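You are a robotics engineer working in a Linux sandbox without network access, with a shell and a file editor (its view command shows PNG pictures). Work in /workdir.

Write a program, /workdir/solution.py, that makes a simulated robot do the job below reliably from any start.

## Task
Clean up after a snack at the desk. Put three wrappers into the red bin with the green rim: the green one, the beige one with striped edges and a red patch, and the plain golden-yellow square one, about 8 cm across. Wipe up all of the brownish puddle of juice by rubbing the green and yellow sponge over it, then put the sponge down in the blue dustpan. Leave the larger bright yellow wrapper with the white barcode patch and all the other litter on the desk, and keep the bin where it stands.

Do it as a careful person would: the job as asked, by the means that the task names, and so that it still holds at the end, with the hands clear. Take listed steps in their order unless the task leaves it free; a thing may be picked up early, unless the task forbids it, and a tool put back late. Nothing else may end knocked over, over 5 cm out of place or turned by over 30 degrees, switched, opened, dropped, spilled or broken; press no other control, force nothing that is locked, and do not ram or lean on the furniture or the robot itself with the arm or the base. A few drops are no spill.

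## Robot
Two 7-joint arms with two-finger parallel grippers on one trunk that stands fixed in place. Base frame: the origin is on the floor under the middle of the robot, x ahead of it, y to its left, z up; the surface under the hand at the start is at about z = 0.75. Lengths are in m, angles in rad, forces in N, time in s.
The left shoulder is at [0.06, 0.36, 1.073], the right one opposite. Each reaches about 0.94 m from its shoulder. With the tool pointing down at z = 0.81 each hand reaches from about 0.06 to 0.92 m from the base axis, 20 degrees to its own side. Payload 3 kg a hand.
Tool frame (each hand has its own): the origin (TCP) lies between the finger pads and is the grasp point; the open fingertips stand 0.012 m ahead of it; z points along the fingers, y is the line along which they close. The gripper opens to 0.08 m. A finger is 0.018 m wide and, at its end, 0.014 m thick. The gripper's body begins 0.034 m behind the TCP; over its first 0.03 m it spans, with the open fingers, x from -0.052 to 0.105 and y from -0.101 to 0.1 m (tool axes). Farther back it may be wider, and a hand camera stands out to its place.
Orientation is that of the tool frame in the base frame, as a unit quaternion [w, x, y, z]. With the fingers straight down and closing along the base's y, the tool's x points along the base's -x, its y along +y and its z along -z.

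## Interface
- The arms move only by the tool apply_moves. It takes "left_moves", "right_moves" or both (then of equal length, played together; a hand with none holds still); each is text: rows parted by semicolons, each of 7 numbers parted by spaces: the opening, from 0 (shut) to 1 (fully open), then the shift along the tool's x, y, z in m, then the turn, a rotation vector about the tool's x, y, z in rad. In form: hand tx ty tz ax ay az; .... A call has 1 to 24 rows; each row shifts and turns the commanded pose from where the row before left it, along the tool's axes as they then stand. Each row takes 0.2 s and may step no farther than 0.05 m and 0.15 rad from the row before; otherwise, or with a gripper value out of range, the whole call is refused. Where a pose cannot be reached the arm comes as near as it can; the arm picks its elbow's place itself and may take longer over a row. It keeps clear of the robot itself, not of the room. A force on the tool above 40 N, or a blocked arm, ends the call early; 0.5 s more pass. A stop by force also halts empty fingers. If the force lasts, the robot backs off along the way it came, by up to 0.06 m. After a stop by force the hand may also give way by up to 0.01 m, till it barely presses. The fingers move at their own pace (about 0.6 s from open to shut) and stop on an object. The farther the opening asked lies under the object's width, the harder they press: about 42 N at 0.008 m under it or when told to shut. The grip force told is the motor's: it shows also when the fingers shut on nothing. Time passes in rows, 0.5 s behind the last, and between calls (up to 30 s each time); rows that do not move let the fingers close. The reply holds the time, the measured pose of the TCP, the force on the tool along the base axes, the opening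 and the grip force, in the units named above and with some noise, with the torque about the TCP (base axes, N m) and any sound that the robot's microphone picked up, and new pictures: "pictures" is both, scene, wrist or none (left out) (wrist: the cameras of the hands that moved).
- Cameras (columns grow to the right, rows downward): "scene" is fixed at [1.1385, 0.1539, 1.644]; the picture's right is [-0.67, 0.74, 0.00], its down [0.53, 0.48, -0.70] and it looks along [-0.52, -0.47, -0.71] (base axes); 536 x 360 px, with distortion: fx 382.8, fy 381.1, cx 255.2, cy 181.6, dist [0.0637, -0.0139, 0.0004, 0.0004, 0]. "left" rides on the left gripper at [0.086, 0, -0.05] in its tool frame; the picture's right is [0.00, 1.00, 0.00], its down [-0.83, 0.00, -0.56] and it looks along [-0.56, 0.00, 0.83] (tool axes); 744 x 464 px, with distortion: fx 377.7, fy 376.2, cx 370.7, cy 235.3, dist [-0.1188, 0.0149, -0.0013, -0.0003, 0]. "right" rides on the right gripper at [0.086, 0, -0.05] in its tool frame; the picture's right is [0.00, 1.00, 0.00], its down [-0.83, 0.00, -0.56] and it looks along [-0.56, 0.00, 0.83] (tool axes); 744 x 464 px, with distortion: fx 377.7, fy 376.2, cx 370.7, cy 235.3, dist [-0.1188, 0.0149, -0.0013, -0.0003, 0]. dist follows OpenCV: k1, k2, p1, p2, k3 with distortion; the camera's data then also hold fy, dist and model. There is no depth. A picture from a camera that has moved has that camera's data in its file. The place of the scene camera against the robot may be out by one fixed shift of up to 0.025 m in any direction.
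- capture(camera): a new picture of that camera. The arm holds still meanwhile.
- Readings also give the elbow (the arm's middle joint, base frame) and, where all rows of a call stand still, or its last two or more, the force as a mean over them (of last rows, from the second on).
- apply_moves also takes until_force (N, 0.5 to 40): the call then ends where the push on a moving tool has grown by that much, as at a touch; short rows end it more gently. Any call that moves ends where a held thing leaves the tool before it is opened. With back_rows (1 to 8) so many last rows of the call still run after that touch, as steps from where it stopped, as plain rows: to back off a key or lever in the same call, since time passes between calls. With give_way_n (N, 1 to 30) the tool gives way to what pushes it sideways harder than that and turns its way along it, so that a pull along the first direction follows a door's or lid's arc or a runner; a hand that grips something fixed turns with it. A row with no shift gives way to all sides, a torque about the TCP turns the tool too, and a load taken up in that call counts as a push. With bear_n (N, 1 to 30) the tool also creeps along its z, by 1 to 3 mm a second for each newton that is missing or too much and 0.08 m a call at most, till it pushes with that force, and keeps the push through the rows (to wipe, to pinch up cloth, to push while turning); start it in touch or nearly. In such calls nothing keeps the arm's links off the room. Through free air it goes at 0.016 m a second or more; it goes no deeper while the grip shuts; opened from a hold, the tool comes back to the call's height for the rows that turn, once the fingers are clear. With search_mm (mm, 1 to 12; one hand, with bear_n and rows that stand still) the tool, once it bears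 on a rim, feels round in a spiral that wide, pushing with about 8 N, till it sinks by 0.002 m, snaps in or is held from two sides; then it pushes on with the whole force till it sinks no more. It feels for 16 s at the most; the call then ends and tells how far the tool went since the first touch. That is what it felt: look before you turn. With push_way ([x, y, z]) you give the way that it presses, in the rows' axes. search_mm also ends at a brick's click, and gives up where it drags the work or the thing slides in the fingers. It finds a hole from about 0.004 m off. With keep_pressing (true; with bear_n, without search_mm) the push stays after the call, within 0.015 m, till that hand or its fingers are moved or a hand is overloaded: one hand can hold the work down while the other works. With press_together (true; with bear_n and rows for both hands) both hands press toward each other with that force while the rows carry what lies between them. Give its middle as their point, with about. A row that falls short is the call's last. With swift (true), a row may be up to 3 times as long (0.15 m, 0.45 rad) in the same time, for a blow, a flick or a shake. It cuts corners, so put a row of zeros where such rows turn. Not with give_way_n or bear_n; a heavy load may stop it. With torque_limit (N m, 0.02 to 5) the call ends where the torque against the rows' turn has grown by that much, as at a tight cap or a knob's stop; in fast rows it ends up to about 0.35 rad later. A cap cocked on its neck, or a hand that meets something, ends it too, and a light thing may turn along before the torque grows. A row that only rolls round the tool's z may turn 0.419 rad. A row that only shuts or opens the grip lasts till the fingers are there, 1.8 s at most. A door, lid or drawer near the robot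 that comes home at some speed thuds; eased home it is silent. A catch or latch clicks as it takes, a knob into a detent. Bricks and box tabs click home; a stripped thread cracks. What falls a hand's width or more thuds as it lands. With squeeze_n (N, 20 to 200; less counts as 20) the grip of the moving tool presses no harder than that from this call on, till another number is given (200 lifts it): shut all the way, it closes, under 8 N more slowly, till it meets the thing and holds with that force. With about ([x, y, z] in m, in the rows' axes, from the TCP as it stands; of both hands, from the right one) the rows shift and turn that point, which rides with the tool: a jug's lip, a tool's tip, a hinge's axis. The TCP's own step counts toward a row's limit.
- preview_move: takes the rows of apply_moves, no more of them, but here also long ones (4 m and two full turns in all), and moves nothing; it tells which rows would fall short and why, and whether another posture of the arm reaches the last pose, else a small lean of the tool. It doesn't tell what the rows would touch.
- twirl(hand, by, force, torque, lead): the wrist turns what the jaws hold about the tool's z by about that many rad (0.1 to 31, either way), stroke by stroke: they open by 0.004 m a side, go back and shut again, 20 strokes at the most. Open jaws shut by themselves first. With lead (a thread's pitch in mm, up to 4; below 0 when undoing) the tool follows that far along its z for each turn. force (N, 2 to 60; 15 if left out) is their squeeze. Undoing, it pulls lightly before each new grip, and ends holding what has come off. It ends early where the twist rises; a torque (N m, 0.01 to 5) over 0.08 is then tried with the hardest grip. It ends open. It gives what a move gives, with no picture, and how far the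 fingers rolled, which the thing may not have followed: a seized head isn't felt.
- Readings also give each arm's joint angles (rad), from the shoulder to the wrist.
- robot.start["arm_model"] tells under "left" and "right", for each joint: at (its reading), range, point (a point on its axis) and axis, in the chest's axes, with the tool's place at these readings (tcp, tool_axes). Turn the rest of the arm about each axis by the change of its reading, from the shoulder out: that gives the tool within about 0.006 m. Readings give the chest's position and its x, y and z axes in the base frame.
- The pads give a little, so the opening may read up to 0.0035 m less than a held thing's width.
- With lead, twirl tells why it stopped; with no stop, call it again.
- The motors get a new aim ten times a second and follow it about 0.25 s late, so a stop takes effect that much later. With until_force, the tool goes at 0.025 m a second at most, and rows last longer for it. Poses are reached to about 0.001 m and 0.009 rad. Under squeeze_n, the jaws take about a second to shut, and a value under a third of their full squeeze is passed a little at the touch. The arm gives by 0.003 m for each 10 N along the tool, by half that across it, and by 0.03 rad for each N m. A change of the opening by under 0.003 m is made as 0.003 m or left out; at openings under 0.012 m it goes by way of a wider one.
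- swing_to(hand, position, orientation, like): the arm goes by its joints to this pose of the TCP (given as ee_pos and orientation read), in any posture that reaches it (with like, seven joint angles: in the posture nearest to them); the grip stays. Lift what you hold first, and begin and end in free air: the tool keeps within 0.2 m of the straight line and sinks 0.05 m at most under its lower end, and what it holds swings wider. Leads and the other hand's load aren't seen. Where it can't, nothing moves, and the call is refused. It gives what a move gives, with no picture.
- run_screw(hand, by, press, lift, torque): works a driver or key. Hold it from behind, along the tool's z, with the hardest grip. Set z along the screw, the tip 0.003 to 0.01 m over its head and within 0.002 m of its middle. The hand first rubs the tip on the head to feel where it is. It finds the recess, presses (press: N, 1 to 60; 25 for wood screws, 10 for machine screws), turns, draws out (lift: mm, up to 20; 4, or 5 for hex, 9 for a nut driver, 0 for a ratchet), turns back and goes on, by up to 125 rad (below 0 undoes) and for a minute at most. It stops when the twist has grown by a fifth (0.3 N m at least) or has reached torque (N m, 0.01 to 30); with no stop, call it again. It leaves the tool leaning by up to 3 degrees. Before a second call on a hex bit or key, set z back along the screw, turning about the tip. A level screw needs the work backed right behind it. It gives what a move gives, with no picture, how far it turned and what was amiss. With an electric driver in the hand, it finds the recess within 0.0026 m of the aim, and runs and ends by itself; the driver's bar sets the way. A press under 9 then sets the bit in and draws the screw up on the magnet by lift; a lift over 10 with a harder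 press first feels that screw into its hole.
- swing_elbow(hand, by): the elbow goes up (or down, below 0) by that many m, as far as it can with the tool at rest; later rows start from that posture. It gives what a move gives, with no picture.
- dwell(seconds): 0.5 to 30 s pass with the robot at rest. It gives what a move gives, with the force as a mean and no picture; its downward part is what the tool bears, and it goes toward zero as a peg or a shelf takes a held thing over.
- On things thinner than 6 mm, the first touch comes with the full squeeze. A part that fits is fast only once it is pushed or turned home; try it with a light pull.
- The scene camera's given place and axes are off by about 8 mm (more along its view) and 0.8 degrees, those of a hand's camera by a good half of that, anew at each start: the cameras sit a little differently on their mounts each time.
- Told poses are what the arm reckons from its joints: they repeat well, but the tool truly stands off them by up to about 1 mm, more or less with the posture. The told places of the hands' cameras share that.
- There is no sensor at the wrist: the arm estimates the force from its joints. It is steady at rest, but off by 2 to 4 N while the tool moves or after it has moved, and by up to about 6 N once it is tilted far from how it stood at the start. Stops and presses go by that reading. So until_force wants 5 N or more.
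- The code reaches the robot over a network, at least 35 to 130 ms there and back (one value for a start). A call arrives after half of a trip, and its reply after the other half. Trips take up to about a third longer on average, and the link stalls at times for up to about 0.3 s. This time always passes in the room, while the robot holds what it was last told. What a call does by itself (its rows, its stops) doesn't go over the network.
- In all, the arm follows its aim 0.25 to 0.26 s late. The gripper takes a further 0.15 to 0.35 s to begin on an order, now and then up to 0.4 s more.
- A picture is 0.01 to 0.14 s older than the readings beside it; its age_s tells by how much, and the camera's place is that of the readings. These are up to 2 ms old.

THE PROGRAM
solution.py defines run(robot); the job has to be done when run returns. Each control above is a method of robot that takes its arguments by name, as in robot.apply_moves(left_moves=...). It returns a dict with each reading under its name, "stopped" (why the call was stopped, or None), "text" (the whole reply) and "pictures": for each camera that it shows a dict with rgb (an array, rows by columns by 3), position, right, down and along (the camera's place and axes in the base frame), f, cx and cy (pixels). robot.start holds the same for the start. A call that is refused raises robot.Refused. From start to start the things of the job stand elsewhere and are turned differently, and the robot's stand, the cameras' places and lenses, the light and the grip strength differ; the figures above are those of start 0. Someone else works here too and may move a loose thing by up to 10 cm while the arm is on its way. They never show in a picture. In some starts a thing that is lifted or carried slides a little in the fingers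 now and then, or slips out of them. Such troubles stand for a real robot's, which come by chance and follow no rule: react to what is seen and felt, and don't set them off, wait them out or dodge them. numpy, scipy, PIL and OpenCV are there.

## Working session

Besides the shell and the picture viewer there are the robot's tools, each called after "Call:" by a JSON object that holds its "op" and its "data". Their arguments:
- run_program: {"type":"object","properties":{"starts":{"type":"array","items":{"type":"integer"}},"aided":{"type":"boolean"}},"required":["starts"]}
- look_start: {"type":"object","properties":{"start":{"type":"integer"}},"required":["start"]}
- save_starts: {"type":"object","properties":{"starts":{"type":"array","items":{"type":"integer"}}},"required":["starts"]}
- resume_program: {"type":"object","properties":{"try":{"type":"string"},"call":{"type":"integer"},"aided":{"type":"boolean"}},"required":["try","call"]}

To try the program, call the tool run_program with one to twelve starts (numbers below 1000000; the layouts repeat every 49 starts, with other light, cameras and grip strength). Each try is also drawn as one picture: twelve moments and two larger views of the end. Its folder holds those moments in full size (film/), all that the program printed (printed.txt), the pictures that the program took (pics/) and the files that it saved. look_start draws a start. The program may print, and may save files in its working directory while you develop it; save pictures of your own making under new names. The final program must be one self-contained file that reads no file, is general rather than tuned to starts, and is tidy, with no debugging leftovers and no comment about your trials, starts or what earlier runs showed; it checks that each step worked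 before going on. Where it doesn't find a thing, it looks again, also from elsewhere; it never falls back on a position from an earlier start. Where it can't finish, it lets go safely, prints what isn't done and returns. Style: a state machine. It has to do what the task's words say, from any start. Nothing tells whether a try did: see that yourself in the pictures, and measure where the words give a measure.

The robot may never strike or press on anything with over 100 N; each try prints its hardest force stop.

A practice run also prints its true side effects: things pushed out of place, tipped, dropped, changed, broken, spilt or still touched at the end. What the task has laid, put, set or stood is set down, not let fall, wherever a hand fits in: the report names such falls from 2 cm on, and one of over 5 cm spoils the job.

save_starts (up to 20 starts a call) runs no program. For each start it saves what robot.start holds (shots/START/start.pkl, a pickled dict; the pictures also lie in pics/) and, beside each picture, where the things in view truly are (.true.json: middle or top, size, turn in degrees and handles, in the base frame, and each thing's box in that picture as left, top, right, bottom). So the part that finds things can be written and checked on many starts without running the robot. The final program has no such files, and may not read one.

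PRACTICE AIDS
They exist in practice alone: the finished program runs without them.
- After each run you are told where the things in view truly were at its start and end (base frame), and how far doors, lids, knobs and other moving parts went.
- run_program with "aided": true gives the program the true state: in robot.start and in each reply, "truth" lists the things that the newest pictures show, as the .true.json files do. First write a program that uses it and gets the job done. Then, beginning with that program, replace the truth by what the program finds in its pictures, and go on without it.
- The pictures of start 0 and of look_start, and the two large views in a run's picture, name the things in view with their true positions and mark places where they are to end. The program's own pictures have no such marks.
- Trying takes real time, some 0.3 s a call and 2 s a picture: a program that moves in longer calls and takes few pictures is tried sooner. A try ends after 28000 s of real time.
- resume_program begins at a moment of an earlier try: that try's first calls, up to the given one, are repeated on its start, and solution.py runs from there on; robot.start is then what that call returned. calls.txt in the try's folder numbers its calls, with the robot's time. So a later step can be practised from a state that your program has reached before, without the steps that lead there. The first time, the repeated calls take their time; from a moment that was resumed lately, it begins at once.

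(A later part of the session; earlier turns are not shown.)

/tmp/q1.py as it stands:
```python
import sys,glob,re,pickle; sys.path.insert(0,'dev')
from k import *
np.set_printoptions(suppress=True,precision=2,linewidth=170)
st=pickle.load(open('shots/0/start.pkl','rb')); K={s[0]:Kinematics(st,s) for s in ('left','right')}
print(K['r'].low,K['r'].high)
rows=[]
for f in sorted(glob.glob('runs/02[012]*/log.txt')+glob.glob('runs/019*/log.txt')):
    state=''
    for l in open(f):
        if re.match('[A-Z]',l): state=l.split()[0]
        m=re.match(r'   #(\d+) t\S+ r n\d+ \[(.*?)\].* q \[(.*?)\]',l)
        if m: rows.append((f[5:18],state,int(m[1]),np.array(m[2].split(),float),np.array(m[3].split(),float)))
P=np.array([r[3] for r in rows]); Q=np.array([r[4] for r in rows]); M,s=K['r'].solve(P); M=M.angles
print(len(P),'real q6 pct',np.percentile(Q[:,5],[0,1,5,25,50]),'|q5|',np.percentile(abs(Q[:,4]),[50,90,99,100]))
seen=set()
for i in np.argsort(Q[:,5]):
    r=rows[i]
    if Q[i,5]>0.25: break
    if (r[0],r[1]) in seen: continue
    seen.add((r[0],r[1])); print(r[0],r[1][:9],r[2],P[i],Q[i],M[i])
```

```bash
cd /workdir; python3 /tmp/q1.py | cut -c1-200 | head -50
```

```text
[-2.8  -1.67 -2.8   0.62 -2.8  -0.52 -3.59] [2.8  1.67 2.8  2.98 2.8  3.06 2.02]
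3578 real q6 pct [-0.6 -0.6  0.   0.4  0.8] |q5| [0.2 0.6 2.8 2.9]
022_start1988 CHECK_PUD 110 [ 0.43 -0.21  0.83  0.97 -0.05  0.13] [-0.2  0.5  0.6  2.1  2.9 -0.6 -3.5] [ 0.31  0.12  0.09  2.71  0.4   0.34 -0.96]
022_start1988 RECOVER 101 [ 0.43 -0.23  0.84  0.62 -0.04  0.18] [-0.4  0.5  0.7  2.2  2.9 -0.6 -3.3] [ 0.25  0.06  0.09  2.73  0.5   0.38 -0.75]
022_start1988 WIPE 72 [ 0.4  -0.22  0.8   1.38  0.06  0.31] [-0.7  0.7  1.2  2.5  1.9 -0.4 -3.1] [ 0.15  0.21  0.33  2.72  1.39  0.19 -2.28]
022_start1988 SET_ASIDE 148 [ 0.46 -0.12  0.89  0.6   0.26  0.17] [ 0.   0.4  0.7  2.2  2.5 -0.4 -2.6] [ 0.52  0.06  0.04  2.71  0.11  0.05 -0.15]
019_start1512 WIPE 183 [ 0.4  -0.23  0.77  1.35  0.07  0.32] [-0.2  0.5  0.2  2.5 -1.8 -0.3  0.4] [-0.07  0.33  0.51  2.66  1.57  0.1  -2.51]
020_start1512 WIPE 69 [ 0.4  -0.22  0.77  1.34  0.07  0.31] [-0.4  0.5  0.4  2.7 -1.2 -0.2 -0.2] [-0.08  0.34  0.54  2.65  1.59  0.08 -2.5 ]
022_start1980 TAKE_SPON 63 [ 0.51 -0.23  0.78  0.33  0.3   0.1 ] [ 0.3  0.4 -0.   2.6 -0.2 -0.2  0.1] [ 0.21  0.45  0.06  2.62  0.04 -0.23 -0.11]
021_start1975 WIPE 66 [ 0.4  -0.23  0.77  1.16  0.1   0.2 ] [-0.3  0.4  0.6  2.9  0.1 -0.2 -1. ] [-0.34  0.41  0.8   2.75  1.14 -0.16 -1.9 ]
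022_start1991 STOW_SPON 103 [ 0.69 -0.53  0.78 -0.13  0.46 -0.07] [-0.4  0.7  0.1  2.1  0.2 -0.1 -0.4] [-0.37  0.71  0.12  2.07  0.07 -0.1  -0.24]
019_start1498 WIPE 209 [ 0.4  -0.22  0.77  1.42  0.03  0.17] [-0.2  0.3  0.5  2.8  0.  -0.1 -1.2] [-0.01  0.32  0.48  2.76  0.83 -0.01 -1.81]
021_start1977 WIPE 70 [ 0.4  -0.27  0.77  1.35  0.07  0.26] [-0.6  0.4  0.8  2.9  0.2 -0.1 -1.5] [-0.14  0.31  0.5   2.71  1.38  0.08 -2.39]
022_start1980 WIPE 68 [ 0.4  -0.28  0.77  1.31  0.08  0.3 ] [-0.7  0.5  0.5  2.8 -1.1 -0.1 -0.5] [-0.09  0.29  0.42  2.7   1.52  0.14 -2.52]
019_start1490 WIPE 172 [ 0.41 -0.28  0.77  1.38  0.04  0.16] [-0.5  0.3  0.5  2.8 -0.5 -0.  -0.9] [-0.13  0.3   0.46  2.77  0.89  0.01 -1.96]
022_start1985 WIPE 66 [ 0.47 -0.24  0.8   0.79  0.25  0.25] [ 0.1  0.3  0.4  2.5  1.8  0.  -2.2] [-0.56  0.46  0.92  2.69  0.86 -0.25 -1.41]
022_start1985 TAKE_SPON 65 [ 0.5  -0.23  0.8   0.89  0.26  0.25] [ 0.1  0.4  0.4  2.5  1.6  0.  -2.1] [-0.41  0.44  0.73  2.65  0.6  -0.19 -1.28]
021_start1975 TAKE_SPON 64 [ 0.51 -0.23  0.8   0.63  0.18  0.12] [ 0.1  0.3  0.2  2.6  0.2  0.  -0.6] [ 0.11  0.35  0.18  2.59  0.21  0.01 -0.57]
019_start1490 TAKE_SPON 168 [ 0.52 -0.23  0.78  0.3   0.16  0.07] [ 0.2  0.4  0.1  2.5 -0.1  0.   0.1] [ 0.22  0.42  0.06  2.54  0.07  0.01 -0.09]
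021_start1967 WIPE 66 [ 0.35 -0.21  0.77  1.35 -0.01 -0.  ] [ 0.2  0.2  0.1  2.9 -0.6  0.  -0.4] [ 0.47  0.22 -0.01  2.91 -0.01  0.02 -0.88]
021_start1965 WIPE 70 [ 0.36 -0.24  0.77 -1.05 -0.01  0.  ] [ 0.2  0.2  0.   2.9 -0.3  0.   1.6] [0.36 0.22 0.01 2.91 0.02 0.02 1.41]
019_start1497 WIPE 233 [ 0.37 -0.23  0.77  1.74 -0.03  0.15] [ 0.   0.3  0.5  2.8  0.8  0.  -2.1] [ 0.14  0.25  0.36  2.82  0.94  0.08 -2.2 ]
019_start1515 WIPE 220 [ 0.34 -0.21  0.77  2.03 -0.04  0.06] [-0.1  0.3  0.4  2.9 -0.7  0.  -1.1] [ 0.32  0.23  0.26  2.9   0.53  0.03 -1.99]
022_start1974 WIPE 72 [ 0.41 -0.29  0.77 -1.04  0.05 -0.07] [ 0.4  0.3 -0.2  2.8 -0.5  0.   1.7] [ 0.37  0.27 -0.22  2.8  -0.46  0.04  1.66]
019_start1484 WIPE 175 [ 0.41 -0.29  0.77 -1.34  0.01 -0.01] [ 0.2  0.2 -0.   2.8 -0.1  0.   1.6] [ 0.22  0.25 -0.04  2.83 -0.09  0.05  1.61]
021_start1977 TAKE_SPON 63 [ 0.54 -0.27  0.78  0.74  0.2   0.18] [-0.2  0.5  0.4  2.5  0.4 -0.  -1. ] [-0.17  0.46  0.37  2.51  0.38 -0.03 -0.98]
021_start1962 WIPE 69 [ 0.45 -0.24  0.77  1.36  0.04  0.16] [-0.1  0.4  0.4  2.7  0.2  0.  -1.4] [ 0.02  0.34  0.33  2.67  0.57  0.06 -1.6 ]
019_start1477 WIPE 214 [ 0.36 -0.21  0.77  1.25  0.    0.  ] [ 0.2  0.2  0.1  2.9 -0.7  0.1 -0.3] [ 0.47  0.23 -0.    2.89 -0.    0.02 -0.78]
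021_start1963 PINCH_WRA 42 [ 0.37 -0.1   0.76  0.21  0.    0.  ] [ 0.5  0.4  0.1  2.6 -0.4  0.1  0.8] [ 0.71  0.35 -0.    2.66 -0.    0.13  0.5 ]
021_start1962 PINCH_WRA 46 [ 0.35 -0.1   0.76  0.42 -0.01 -0.  ] [ 0.5  0.3  0.1  2.7 -0.4  0.1  0.6] [0.72 0.33 0.01 2.7  0.01 0.12 0.29]
022_start1974 PINCH_WRA 45 [ 0.34 -0.06  0.76  0.41 -0.   -0.  ] [ 0.6  0.4  0.2  2.6 -0.4  0.1  0.7] [0.82 0.35 0.   2.66 0.   0.13 0.41]
019_start1492 WIPE 123 [ 0.45 -0.24  0.78  1.48  0.01  0.16] [-0.2  0.4  0.4  2.7  0.   0.1 -1.3] [ 0.05  0.33  0.27  2.67  0.55  0.11 -1.72]
019_start1492 TAKE_SPON 119 [ 0.56 -0.23  0.78  0.68  0.14  0.1 ] [ 0.2  0.5  0.1  2.4  0.1  0.1 -0.5] [ 0.17  0.48  0.1   2.4   0.12  0.11 -0.55]
019_start1479 SET_ASIDE 155 [ 0.37 -0.17  0.77  0.6   0.01 -0.  ] [ 0.4  0.3  0.1  2.8 -0.4  0.1  0.2] [ 0.56  0.27 -0.01  2.79 -0.03  0.08 -0.02]
019_start1479 PINCH_WRA 164 [ 0.38 -0.17  0.76 -0.2  -0.03  0.01] [ 0.3  0.3  0.2  2.8 -0.4  0.1  1. ] [0.51 0.3  0.04 2.77 0.08 0.09 0.66]
022_start1988 TAKE_SPON 62 [ 0.57 -0.18  0.78  1.43  0.15  0.3 ] [ 0.   0.5  0.4  2.3  0.7  0.1 -1.8] [-0.08  0.56  0.42  2.33  0.48  0.07 -1.65]
019_start1477 SET_ASIDE 177 [ 0.32 -0.07  0.77  0.76  0.    0.  ] [ 0.5  0.3  0.2  2.7 -0.5  0.1  0.4] [0.84 0.3  0.   2.71 0.   0.12 0.08]
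021_start1962 TAKE_SPON 65 [ 0.55 -0.22  0.78  1.31  0.14  0.14] [ 0.1  0.5  0.2  2.4  0.1  0.1 -1.2] [ 0.11  0.48  0.17  2.41  0.21  0.09 -1.27]
022_start1980 PINCH_WRA 44 [ 0.29 -0.03  0.76  0.19  0.02  0.01] [ 0.7  0.4  0.2  2.7 -0.5  0.1  1.2] [ 0.98  0.35 -0.02  2.68 -0.04  0.1   0.81]
021_start1965 PINCH_WRA 46 [ 0.26 -0.1   0.77  0.44 -0.05 -0.03] [ 0.6  0.3  0.2  2.9 -0.3  0.1  0.6] [0.87 0.26 0.06 2.86 0.15 0.08 0.34]
022_start1987 WIPE 70 [ 0.35 -0.22  0.77  2.   -0.07  0.14] [ 0.1  0.2  0.4  2.9  0.7  0.1 -2.2] [ 0.25  0.23  0.28  2.83  0.89  0.12 -2.36]
022_start1961 PINCH_WRA 43 [ 0.27 -0.08  0.77  0.4  -0.06 -0.02] [ 0.6  0.3  0.2  2.8 -0.3  0.1  0.7] [0.87 0.28 0.06 2.81 0.15 0.11 0.39]
019_start1484 PINCH_WRA 99 [ 0.33 -0.07  0.76  0.37  0.    0.  ] [ 0.5  0.4  0.2  2.6 -0.5  0.1  0.8] [ 0.82  0.35 -0.    2.67 -0.    0.12  0.46]
019_start1498 TAKE_SPON 204 [ 0.57 -0.19  0.78  1.44  0.13  0.16] [ 0.   0.5  0.3  2.3 -0.1  0.1 -1.1] [ 0.15  0.51  0.18  2.34  0.22  0.13 -1.36]
019_start1512 PINCH_WRA 154 [ 0.42 -0.15  0.76  1.04  0.    0.02] [ 0.3  0.4  0.1  2.6 -0.3  0.1 -0.3] [ 0.5   0.37  0.02  2.63  0.04  0.14 -0.55]
022_start1982 TAKE_SPON 65 [ 0.56 -0.22  0.78  0.66  0.12  0.09] [ 0.1  0.5  0.1  2.4  0.1  0.1 -0.5] [ 0.18  0.47  0.09  2.39  0.12  0.14 -0.52]
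021_start1968 PINCH_WRA 44 [ 0.27 -0.09  0.76  0.51 -0.06 -0.03] [ 0.6  0.3  0.2  2.8 -0.4  0.1  0.6] [0.87 0.27 0.06 2.82 0.16 0.11 0.26]
019_start1471 PINCH_WRA 143 [ 0.27 -0.08  0.77  0.33 -0.05 -0.02] [ 0.5  0.3  0.3  2.8 -0.4  0.1  0.9] [0.88 0.28 0.06 2.81 0.15 0.11 0.47]
021_start1972 WIPE 68 [ 0.4  -0.22  0.77  1.46 -0.    0.04] [-0.   0.3  0.3  2.8 -0.5  0.1 -0.7] [ 0.34  0.28  0.08  2.78  0.17  0.08 -1.21]
019_start1491 WIPE 163 [ 0.46 -0.25  0.77 -1.09  0.01 -0.01] [ 0.2  0.3  0.1  2.6 -0.2  0.2  1.5] [ 0.29  0.33 -0.02  2.64 -0.04  0.16  1.39]
```

```bash
cd /workdir; sed -n '215,290p' runs/022_start1988/log.txt | cut -c1-175; cat runs/022_start1988/printed.txt | cut -c1-200; grep -m3 -o 'right hand out of reach.*' runs/022_start1988/log.txt | cut -c1-600
```

```text
!! TROUBLE recover Trouble('the arm fell short')
RECOVER puddle t305
   #136 t306.3 r n2 [0.410 -0.191 0.877 1.209 0.043 0.076] F [-0 1 -2] w0.0340 g8 clr 99/99/99 q [-0.1 0.3 0.6 2.2 2.9 -0.6 -3.7]   right hand out of reach, approached as far 
   #137 t307.0 r n1 [0.410 -0.191 0.878 1.209 0.043 0.076] F [-1 1 -2] w0.0340 g8 clr 99/99/99 q [-0.1 0.3 0.6 2.2 2.9 -0.6 -3.7]   right hand out of reach, approached as far 
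   #138 t307.8 r n1 [0.410 -0.192 0.880 1.209 0.045 0.082] F [-0 2 -2] w0.0340 g8 clr 99/99/99 q [-0.1 0.3 0.6 2.2 2.9 -0.6 -3.7]   right hand out of reach, approached as far 
!! TROUBLE recover Trouble('the arm fell short')
RECOVER puddle t308
   #139 t308.7 r n2 [0.409 -0.192 0.885 1.208 0.056 0.087] F [0 1 -2] w0.0340 g8 clr 99/99/99 q [-0.2 0.3 0.7 2.2 2.9 -0.6 -3.7]   right hand out of reach, approached as far a
   #140 t309.5 r n1 [0.408 -0.192 0.886 1.208 0.056 0.087] F [0 1 -1] w0.0340 g8 clr 99/99/99 q [-0.2 0.3 0.7 2.3 2.9 -0.6 -3.7]   right hand out of reach, approached as far a
   #141 t310.2 r n1 [0.408 -0.192 0.888 1.208 0.056 0.087] F [0 2 -1] w0.0340 g8 clr 99/99/99 q [-0.2 0.3 0.7 2.3 2.9 -0.6 -3.7]   right hand out of reach, approached as far a
!! TROUBLE recover Trouble('the arm fell short')
RECOVER puddle t310
   #142 t311.2 r n2 [0.407 -0.193 0.893 1.210 0.068 0.091] F [0 1 -2] w0.0340 g7 clr 99/99/99 q [-0.2 0.3 0.7 2.3 2.9 -0.6 -3.7]   right hand out of reach, approached as far a
   #143 t311.9 r n1 [0.407 -0.193 0.893 1.210 0.067 0.090] F [0 1 -2] w0.0340 g8 clr 99/99/99 q [-0.2 0.3 0.7 2.3 2.9 -0.6 -3.7]   right hand out of reach, approached as far a
   #144 t312.7 r n1 [0.407 -0.193 0.893 1.210 0.067 0.090] F [0 1 -2] w0.0340 g8 clr 99/99/99 q [-0.2 0.3 0.7 2.3 2.9 -0.6 -3.7]   right hand out of reach, approached as far a
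!! TROUBLE recover Trouble('the arm fell short')
RECOVER puddle t313
   #145 t313.4 r n2 [0.408 -0.193 0.894 1.210 0.067 0.090] F [0 1 -2] w0.0340 g8 clr 99/99/99 q [-0.2 0.3 0.7 2.3 2.9 -0.6 -3.7]   right hand out of reach, approached as far a
   #146 t314.2 r n1 [0.407 -0.193 0.895 1.210 0.067 0.090] F [0 1 -2] w0.0340 g8 clr 99/99/99 q [-0.2 0.3 0.7 2.3 2.9 -0.6 -3.7]   right hand out of reach, approached as far a
   #147 t314.9 r n1 [0.407 -0.194 0.904 1.216 0.086 0.108] F [0 1 -0] w0.0340 g8 clr 99/99/99 q [-0.3 0.3 0.8 2.3 2.9 -0.6 -3.7]   right hand out of reach, approached as far a
!! TROUBLE recover Trouble('the arm fell short')
FINISH puddle t315
SET_ASIDE puddle t315
  plan_set_aside r cost 0.5 [0.454 -0.123 0.776 0.594 0.266 0.179] {'x': 0.05, 'y': 0.073} 0.5s
  plan_hover r cost 0.1 [0.457 -0.121 0.886 0.594 0.266 0.179] {'x': 0.003, 'y': 0.002, 'z': 0.11} 0.2s
   #148 t317.7 r n7 [0.457 -0.121 0.886 0.596 0.263 0.175] F [0 0 -2] w0.0340 g8 clr 99/99/99 q [0.0 0.4 0.7 2.2 2.5 -0.4 -2.6]  
   #149 t318.9 r n3 [0.454 -0.123 0.801 0.586 0.272 0.183] F [-0 0 -2] w0.0340 g8 clr 62/99/99 q [0.4 0.4 0.3 2.3 2.3 -0.2 -2.3]  
   #150 t321.4 r n9 [0.453 -0.123 0.776 0.599 0.267 0.177] F [-0 -1 2] w0.0344 g9 clr 38/99/99 q [0.6 0.5 0.1 2.2 2.3 -0.1 -2.2] {'until_force': 5} stopped in row 9: touch
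   #151 t323.2 r n2 [0.453 -0.124 0.775 0.594 0.263 0.177] F [-1 -0 -2] w0.0795 g0 clr 37/99/99 q [0.6 0.5 0.1 2.2 2.3 -0.1 -2.2]  
   #152 t324.1 r n2 [0.453 -0.123 0.804 0.594 0.263 0.177] F [-0 1 -2] w0.0795 g0 clr 66/99/99 q [0.4 0.4 0.3 2.3 2.3 -0.2 -2.2]  
   #153 t325.1 r n2 [0.453 -0.123 0.803 0.594 0.263 0.177] F [-1 1 -2] w0.0795 g0 clr 65/99/99 q [0.4 0.4 0.3 2.3 2.2 -0.2 -2.2]  
   #154 t331.1 r n15 [0.382 -0.430 1.200 0.002 -0.002 -0.004] F [-1 1 -2] w0.0795 g0 clr 99/99/99 q [0.2 -0.8 -0.3 2.4 -0.2 1.5 0.0]  
CHECK_PUDDLE: the arm fell short
CHECK_PUDDLE: the arm fell short
CHECK_PUDDLE: the arm fell short
CHECK_PUDDLE: the arm fell short
CHECK_PUDDLE: the arm fell short
RECOVER: the arm fell short
RECOVER: the arm fell short
RECOVER: the arm fell short
RECOVER: the arm fell short
RECOVER: the arm fell short
RECOVER: the arm fell short
RECOVER: the arm fell short
RECOVER: the arm fell short
Not done: the puddle is not wiped up.
Not done: the sponge is not in the dustpan.
t=331 calls=154 cpu=25
right hand out of reach, approached as far as the arm can: row 6 (row 6: joint 5, 6 at its end (1 is at the shoulder); short by 0.01 m and 0.087 rad)
right hand out of reach, approached as far as the arm can: row 1 (row 1: joint 5, 6 at its end (1 is at the shoulder); short by 0.006 m and 0.052 rad)
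right hand out of reach, approached as far as the arm can: row 1 (row 1: joint 5, 6 at its end (1 is at the shoulder); short by 0.008 m and 0.07 rad)
```

```bash
cd /workdir; grep -n -A42 '^TAKE_SPONGE' runs/022_start1966/log.txt | sed -E 's/ q \[[^]]*\]//' | cut -c1-190 | head -64; echo; grep -n -B12 -A14 '!! TROUBLE' runs/022_start1981/log.txt | sed -E 's/ q \[[^]]*\]//' | cut -c1-190
```

```text
89:TAKE_SPONGE puddle t114
90-   #53 t119.5 l n16 [0.381 0.433 1.199 0.002 0.002 0.000] F [-1 0 -2] w0.0796 g0 clr 99/99/99  
91-  plan_look r cost 0.7 [0.816 -0.234 1.038 0.006 -0.015 0.053] {'ahead': -0.015, 'aside': 0.053, 'further': 1.072} 0.3s
92-   #54 t123.7 r n15 [0.816 -0.235 1.036 0.008 -0.018 0.054] F [-0 -2 -1] w0.0801 g0 clr 99/99/99  
93-  LOOK #55 right eye [0.73 -0.24 1.09] | rail1.158, dustpan[0.950 -0.217]
94-  plan_look r cost 0.2 [0.601 0.058 1.016 0.537 -0.353 -0.185] {'ahead': -0.398, 'aside': 0.022, 'further': 0.98} 0.3s
95-   #56 t127.3 r n11 [0.602 0.059 1.015 0.533 -0.352 -0.186] F [-0 -3 -2] w0.0801 g0 clr 99/99/99  
96-  LOOK #57 right eye [0.55 0.02 1.09] | rail1.158, dustpan[0.950 -0.217] part, sponge[0.721 0.123], large[0.665 -0.087], puddle[0.598 0.068]
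97-  plan_sponge_grip r cost 2.9 [0.721 0.123 0.776 1.807 -0.045 0.471] {'lean': 0.469, 'offset': -0.001, 'roll': -0.067} 0.3s
98-  plan_hover r cost 0.5 [0.686 0.130 0.892 1.807 -0.045 0.471] {'x': -0.035, 'y': 0.007, 'z': 0.116} 0.3s
99-   #58 t135.0 r n16 [0.686 0.131 0.892 1.811 -0.047 0.470] F [0 1 -1] w0.0801 g0 clr 28/99/99  
100-  LOOK #59 right eye [0.71 0.03 0.90] | rail1.158, sponge[0.723 0.120] part, puddle[0.601 0.086] part
101-  plan_sponge_grip r cost 3.2 [0.721 0.125 0.776 1.808 -0.035 0.467] {'lean': 0.463, 'offset': -0.005, 'roll': -0.075} 0.3s
102-   #60 t137.3 r n3 [0.654 0.177 0.846 1.806 -0.044 0.469] F [-1 0 -0] w0.0801 g0 clr 55/99/99  
103-   #61 t139.0 r n5 [0.722 0.125 0.801 1.810 -0.041 0.464] F [-0 -0 -2] w0.0801 g0 clr 4/39/38  
104-   #62 t141.0 r n7 [0.721 0.125 0.776 1.811 -0.038 0.471] F [-0 -1 -1] w0.0801 g0 clr -7/33/32 {'until_force': 5} 
105-   #63 t142.6 r n2 [0.722 0.125 0.777 1.811 -0.033 0.472] F [0 -1 2] w0.0350 g8 clr -0/33/33 {'squeeze_n': 200} 
106-   #64 t143.6 r n2 [0.721 0.124 0.800 1.808 -0.035 0.472] F [-1 1 -1] w0.0524 g3 clr 4/40/40  
107-   #65 t145.6 r n7 [0.722 0.126 0.778 1.811 -0.035 0.472] F [-2 1 2] w0.0348 g9 clr 6/33/33 {'until_force': 5} 
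108-   #66 t147.2 r n2 [0.721 0.126 0.776 1.804 -0.033 0.469] F [-1 0 0] w0.0799 g0 clr 8/33/33  
109-!! TROUBLE take_sponge Trouble('the sponge is badly gripped')
110-RECOVER puddle t147
111-   #67 t148.2 r n2 [0.721 0.126 0.776 1.804 -0.033 0.469] F [-1 0 0] w0.0799 g0 clr 8/33/33  
112-   #68 t149.3 r n2 [0.722 0.126 0.791 1.804 -0.033 0.469] F [1 -0 -0] w0.0799 g0 clr 5/37/37  
113-SURVEY puddle t149
114-   #69 t150.7 r n3 [0.672 0.125 0.791 1.804 -0.031 0.469] F [-0 1 -0] w0.0799 g0 clr 35/99/99  
115-   #70 t155.7 r n22 [0.381 -0.430 1.202 -0.004 0.006 0.002] F [1 -1 -1] w0.0799 g0 clr 99/99/99  
116-  plan_look l cost 0.1 [0.763 0.081 1.250 0.192 0.312 -0.070] {'ahead': 0.293, 'aside': -0.129, 'further': 1.031} 0.2s
117-   #71 t160.5 l n15 [0.761 0.080 1.251 0.185 0.313 -0.072] F [-0 1 -0] w0.0796 g0 clr 99/99/99  
118-  LOOK #72 left eye [0.67 0.07 1.27] | rail1.158, bin[0.932 0.048], tumbler[1.193 0.216], dustpan[0.954 -0.218]
119:TAKE_SPONGE puddle t160
120-   #73 t164.7 l n15 [0.378 0.431 1.199 -0.000 0.002 -0.004] F [0 0 0] w0.0796 g0 clr 99/99/99  
121-  plan_look r cost 0.7 [0.837 -0.243 1.037 0.977 0.126 -0.308] {'ahead': -0.184, 'aside': -0.277, 'further': 1.044} 0.3s
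122-   #74 t168.9 r n15 [0.835 -0.242 1.032 0.983 0.117 -0.312] F [0 -2 -0] w0.0799 g0 clr 99/99/99  
123-  LOOK #75 right eye [0.78 -0.30 1.10] | rail1.158, dustpan[0.952 -0.219], large[0.672 -0.092] part
124-  plan_look r cost 0.1 [0.585 0.082 1.018 1.231 -0.094 -0.466] {'ahead': -0.471, 'aside': -0.067, 'further': 0.985} 0.3s
125-   #76 t172.8 r n12 [0.585 0.082 1.018 1.236 -0.089 -0.467] F [-1 -1 -1] w0.0799 g0 clr 99/99/99  
126-  LOOK #77 right eye [0.57 0.03 1.10] | rail1.158, dustpan[0.952 -0.219] part, sponge[0.676 0.110], large[0.665 -0.088], puddle[0.599 0.067]
127-  plan_sponge_grip r cost 0.1 [0.680 0.099 0.776 1.936 -0.115 0.303] {'lean': 0.324, 'offset': 0.011, 'roll': -0.001} 0.3s
128-  plan_hover r cost 0.1 [0.676 0.101 0.887 1.936 -0.115 0.303] {'x': -0.004, 'y': 0.001, 'z': 0.111} 0.2s
129-   #78 t179.6 r n12 [0.676 0.101 0.887 1.937 -0.112 0.306] F [-1 -1 0] w0.0799 g0 clr 30/99/99  
130-  LOOK #79 right eye [0.72 0.01 0.90] | rail1.158, sponge[0.677 0.110], puddle[0.606 0.066]
131-  plan_sponge_grip r cost 0.0 [0.682 0.097 0.776 1.956 -0.115 0.300] {'lean': 0.321, 'offset': 0.013, 'roll': -0.007} 0.3s
132-   #80 t181.9 r n5 [0.682 0.097 0.801 1.953 -0.112 0.297] F [-1 -1 -0] w0.0799 g0 clr 5/66/66  
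133-   #81 t184.0 r n7 [0.682 0.097 0.775 1.952 -0.120 0.302] F [-0 -1 0] w0.0799 g0 clr -6/56/56 {'until_force': 5} 
134-   #82 t185.6 r n2 [0.682 0.097 0.776 1.952 -0.119 0.301] F [0 -1 3] w0.0350 g8 clr 0/57/56 {'squeeze_n': 200} 
135-   #83 t186.8 r n2 [0.682 0.097 0.801 1.952 -0.119 0.301] F [0 -1 -1] w0.0348 g8 clr 21/65/65  
136-WIPE puddle t187
137-  plan_wipe r cost 0.7 [0.597 0.054 0.776 1.394 0.057 0.316] {} 0.3s
138-   #84 t189.1 r n6 [0.597 0.054 0.801 1.400 0.058 0.317] F [1 -1 -2] w0.0348 g7 clr 58/99/99  
139-   #85 t191.9 r n11 [0.598 0.055 0.773 1.393 0.063 0.320] F [0 0 4] w0.0354 g9 clr 34/99/99 {'until_force': 12} 
140-   #86 t197.3 r n24 [0.601 0.072 0.771 1.390 0.057 0.317] F [2 0 6] w0.0354 g9 clr 33/99/99  
141-   #87 t202.8 r n24 [0.598 0.073 0.770 1.394 0.045 0.313] F [-3 -0 6] w0.0354 g9 clr 33/99/99  
142-   #88 t208.2 r n24 [0.602 0.071 0.771 1.394 0.065 0.316] F [3 -1 5] w0.0354 g9 clr 32/99/99  
143-   #89 t213.6 r n24 [0.598 0.073 0.770 1.394 0.051 0.315] F [-4 -2 6] w0.0354 g9 clr 32/99/99  
144-   #90 t214.6 r n2 [0.599 0.072 0.793 1.394 0.053 0.315] F [0 0 -2] w0.0350 g8 clr 51/99/99  
145-CHECK_PUDDLE puddle t215
146-  plan_look r cost 0.0 [0.613 0.141 0.872 1.383 -0.033 -0.213] {'ahead': -0.215, 'aside': -0.008, 'further': 0.997} 0.3s
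147-   #91 t216.5 r n5 [0.613 0.141 0.873 1.381 -0.037 -0.210] F [-0 -1 -1] w0.0348 g8 clr 99/99/99  
148-  LOOK #92 right eye [0.60 0.06 0.94] | rail1.158
149-  DEBUG (0, 31, 1061)
150-STOW_SPONGE sponge t216
151-  plan_look r cost 0.7 [0.891 -0.226 1.005 0.369 0.305 0.052] {'ahead': 0.303, 'aside': -0.061, 'further': 1.061} 0.3s
152-   #93 t220.6 r n12 [0.841 -0.175 1.005 0.373 0.308 0.056] F [0 -0 -1] w0.0348 g8 clr 99/99/99  

40-  plan_hover r cost 0.5 [0.850 -0.022 0.873 -0.241 0.451 -0.111] {'x': -0.011, 'y': 0.039, 'z': 0.107} 0.3s
41-   #21 t46.9 r n9 [0.801 -0.027 1.005 -0.241 0.454 -0.112] F [-3 0 1] w0.0800 g0 clr 87/99/99  
42-   #22 t49.0 r n8 [0.851 -0.022 0.873 -0.239 0.452 -0.109] F [-3 0 2] w0.0800 g0 clr 27/99/99  
43-  LOOK #23 right eye [0.75 0.00 0.88] | rail0.998, beige[0.884 -0.067]
44-  plan_pinch r cost 3.8 [0.860 -0.059 0.766 -0.213 0.457 -0.099] {'lean': 0.467, 'ahead': -0.02, 'aside': 0.002} 0.4s
45-   #24 t51.3 r n3 [0.811 -0.009 0.792 -0.216 0.459 -0.096] F [-3 -0 2] w0.0800 g0 clr 36/94/99  
46-   #25 t52.6 r n4 [0.860 -0.059 0.791 -0.212 0.448 -0.096] F [-1 0 2] w0.0800 g0 clr 11/36/42  
47-   #26 t55.2 r n15 [0.861 -0.059 0.766 -0.212 0.456 -0.103] F [-1 -0 4] w0.0800 g0 clr 10/36/40 {'until_force': 5} stopped in row 10: touch
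48-   #27 t59.0 r n2 [0.860 -0.059 0.767 -0.212 0.464 -0.102] F [-2 0 3] w0.0016 g23 clr 10/35/41 {'bear_n': 4, 'squeeze_n': 20} 
49-   #28 t59.9 r n2 [0.860 -0.059 0.791 -0.212 0.462 -0.102] F [-2 -0 0] w0.0016 g22 clr 12/38/43  
50-DISCARD_WRAPPER beige wrapper t60
51-  plan_look r cost 0.4 [0.821 -0.268 1.135 -0.048 0.111 0.042] {'ahead': 0.109, 'aside': 0.047, 'further': 1.01} 0.2s
52:!! TROUBLE discard_wrapper OutOfReach('there is no clear way for the arm')
53-SET_ASIDE beige wrapper t60
54-  plan_set_aside r cost 1.1 [0.485 -0.059 0.775 0.666 0.000 0.000] {'x': -0.374, 'y': -0.0} 0.5s
55-  plan_hover r cost 0.1 [0.485 -0.059 0.885 0.666 0.000 0.000] {'x': -0.0, 'y': -0.0, 'z': 0.11} 0.2s
56-   #29 t63.7 r n4 [0.810 -0.009 0.792 -0.214 0.464 -0.105] F [-0 -0 0] w0.0016 g22 clr 35/94/99  
57-   #30 t66.5 r n11 [0.486 -0.060 0.885 0.666 -0.003 0.001] F [0 -0 1] w0.0016 g22 clr 99/99/99  
58-   #31 t67.7 r n3 [0.485 -0.059 0.801 0.668 -0.001 0.002] F [-2 0 3] w0.0016 g22 clr 64/99/99  
59-   #32 t70.2 r n10 [0.485 -0.059 0.772 0.666 -0.003 0.003] F [0 -0 3] w0.0016 g22 clr 43/99/99 {'until_force': 5} 
60-   #33 t71.8 r n2 [0.485 -0.059 0.772 0.666 -0.003 0.003] F [0 -0 2] w0.0798 g0 clr 43/99/99  
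61-   #34 t72.7 r n2 [0.485 -0.059 0.800 0.668 -0.003 0.003] F [-0 -0 1] w0.0798 g0 clr 63/99/99  
62-SURVEY beige wrapper t73
63-  plan_look r cost 0.1 [0.732 -0.167 1.277 -0.294 0.156 0.021] {'ahead': 0.143, 'aside': 0.065, 'further': 0.984} 0.2s
64-   #35 t76.7 r n16 [0.731 -0.167 1.278 -0.298 0.158 0.015] F [0 -1 0] w0.0798 g0 clr 99/99/99  
65-  LOOK #36 right eye [0.64 -0.14 1.31] | rail1.000, bin[0.824 -0.256], tumbler[1.030 -0.081], dustpan[0.798 -0.566]
66-PINCH_WRAPPER beige wrapper t77
```

```bash
cd /workdir; cat runs/02[12]*/printed.txt | grep -v '^t=' | sort | uniq -c | sort -rn | cut -c1-160; grep -h 'left the tool' runs/0[12]*/log.txt | grep -v squeeze_n | sed -E 's/ q \[[^]]*\]//' | cut -c1-200 | head -30
```

```text
      8 RECOVER: the arm fell short
      5 CHECK_PUDDLE: the arm fell short
      1 TAKE_SPONGE: the sponge is badly gripped
      1 Not done: the sponge is not in the dustpan.
      1 Not done: the puddle is not wiped up.
      1 DISCARD_WRAPPER: there is no clear way for the arm
      1 CHECK_BIN: the golden wrapper does not show in the bin
   #216 t437.6 r n2 [0.618 -0.200 0.800 1.633 0.095 -0.469] F [-1 -2 -2] w0.0352 g4 clr 6/72/73  stopped in row 2: the held thing left the tool
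```

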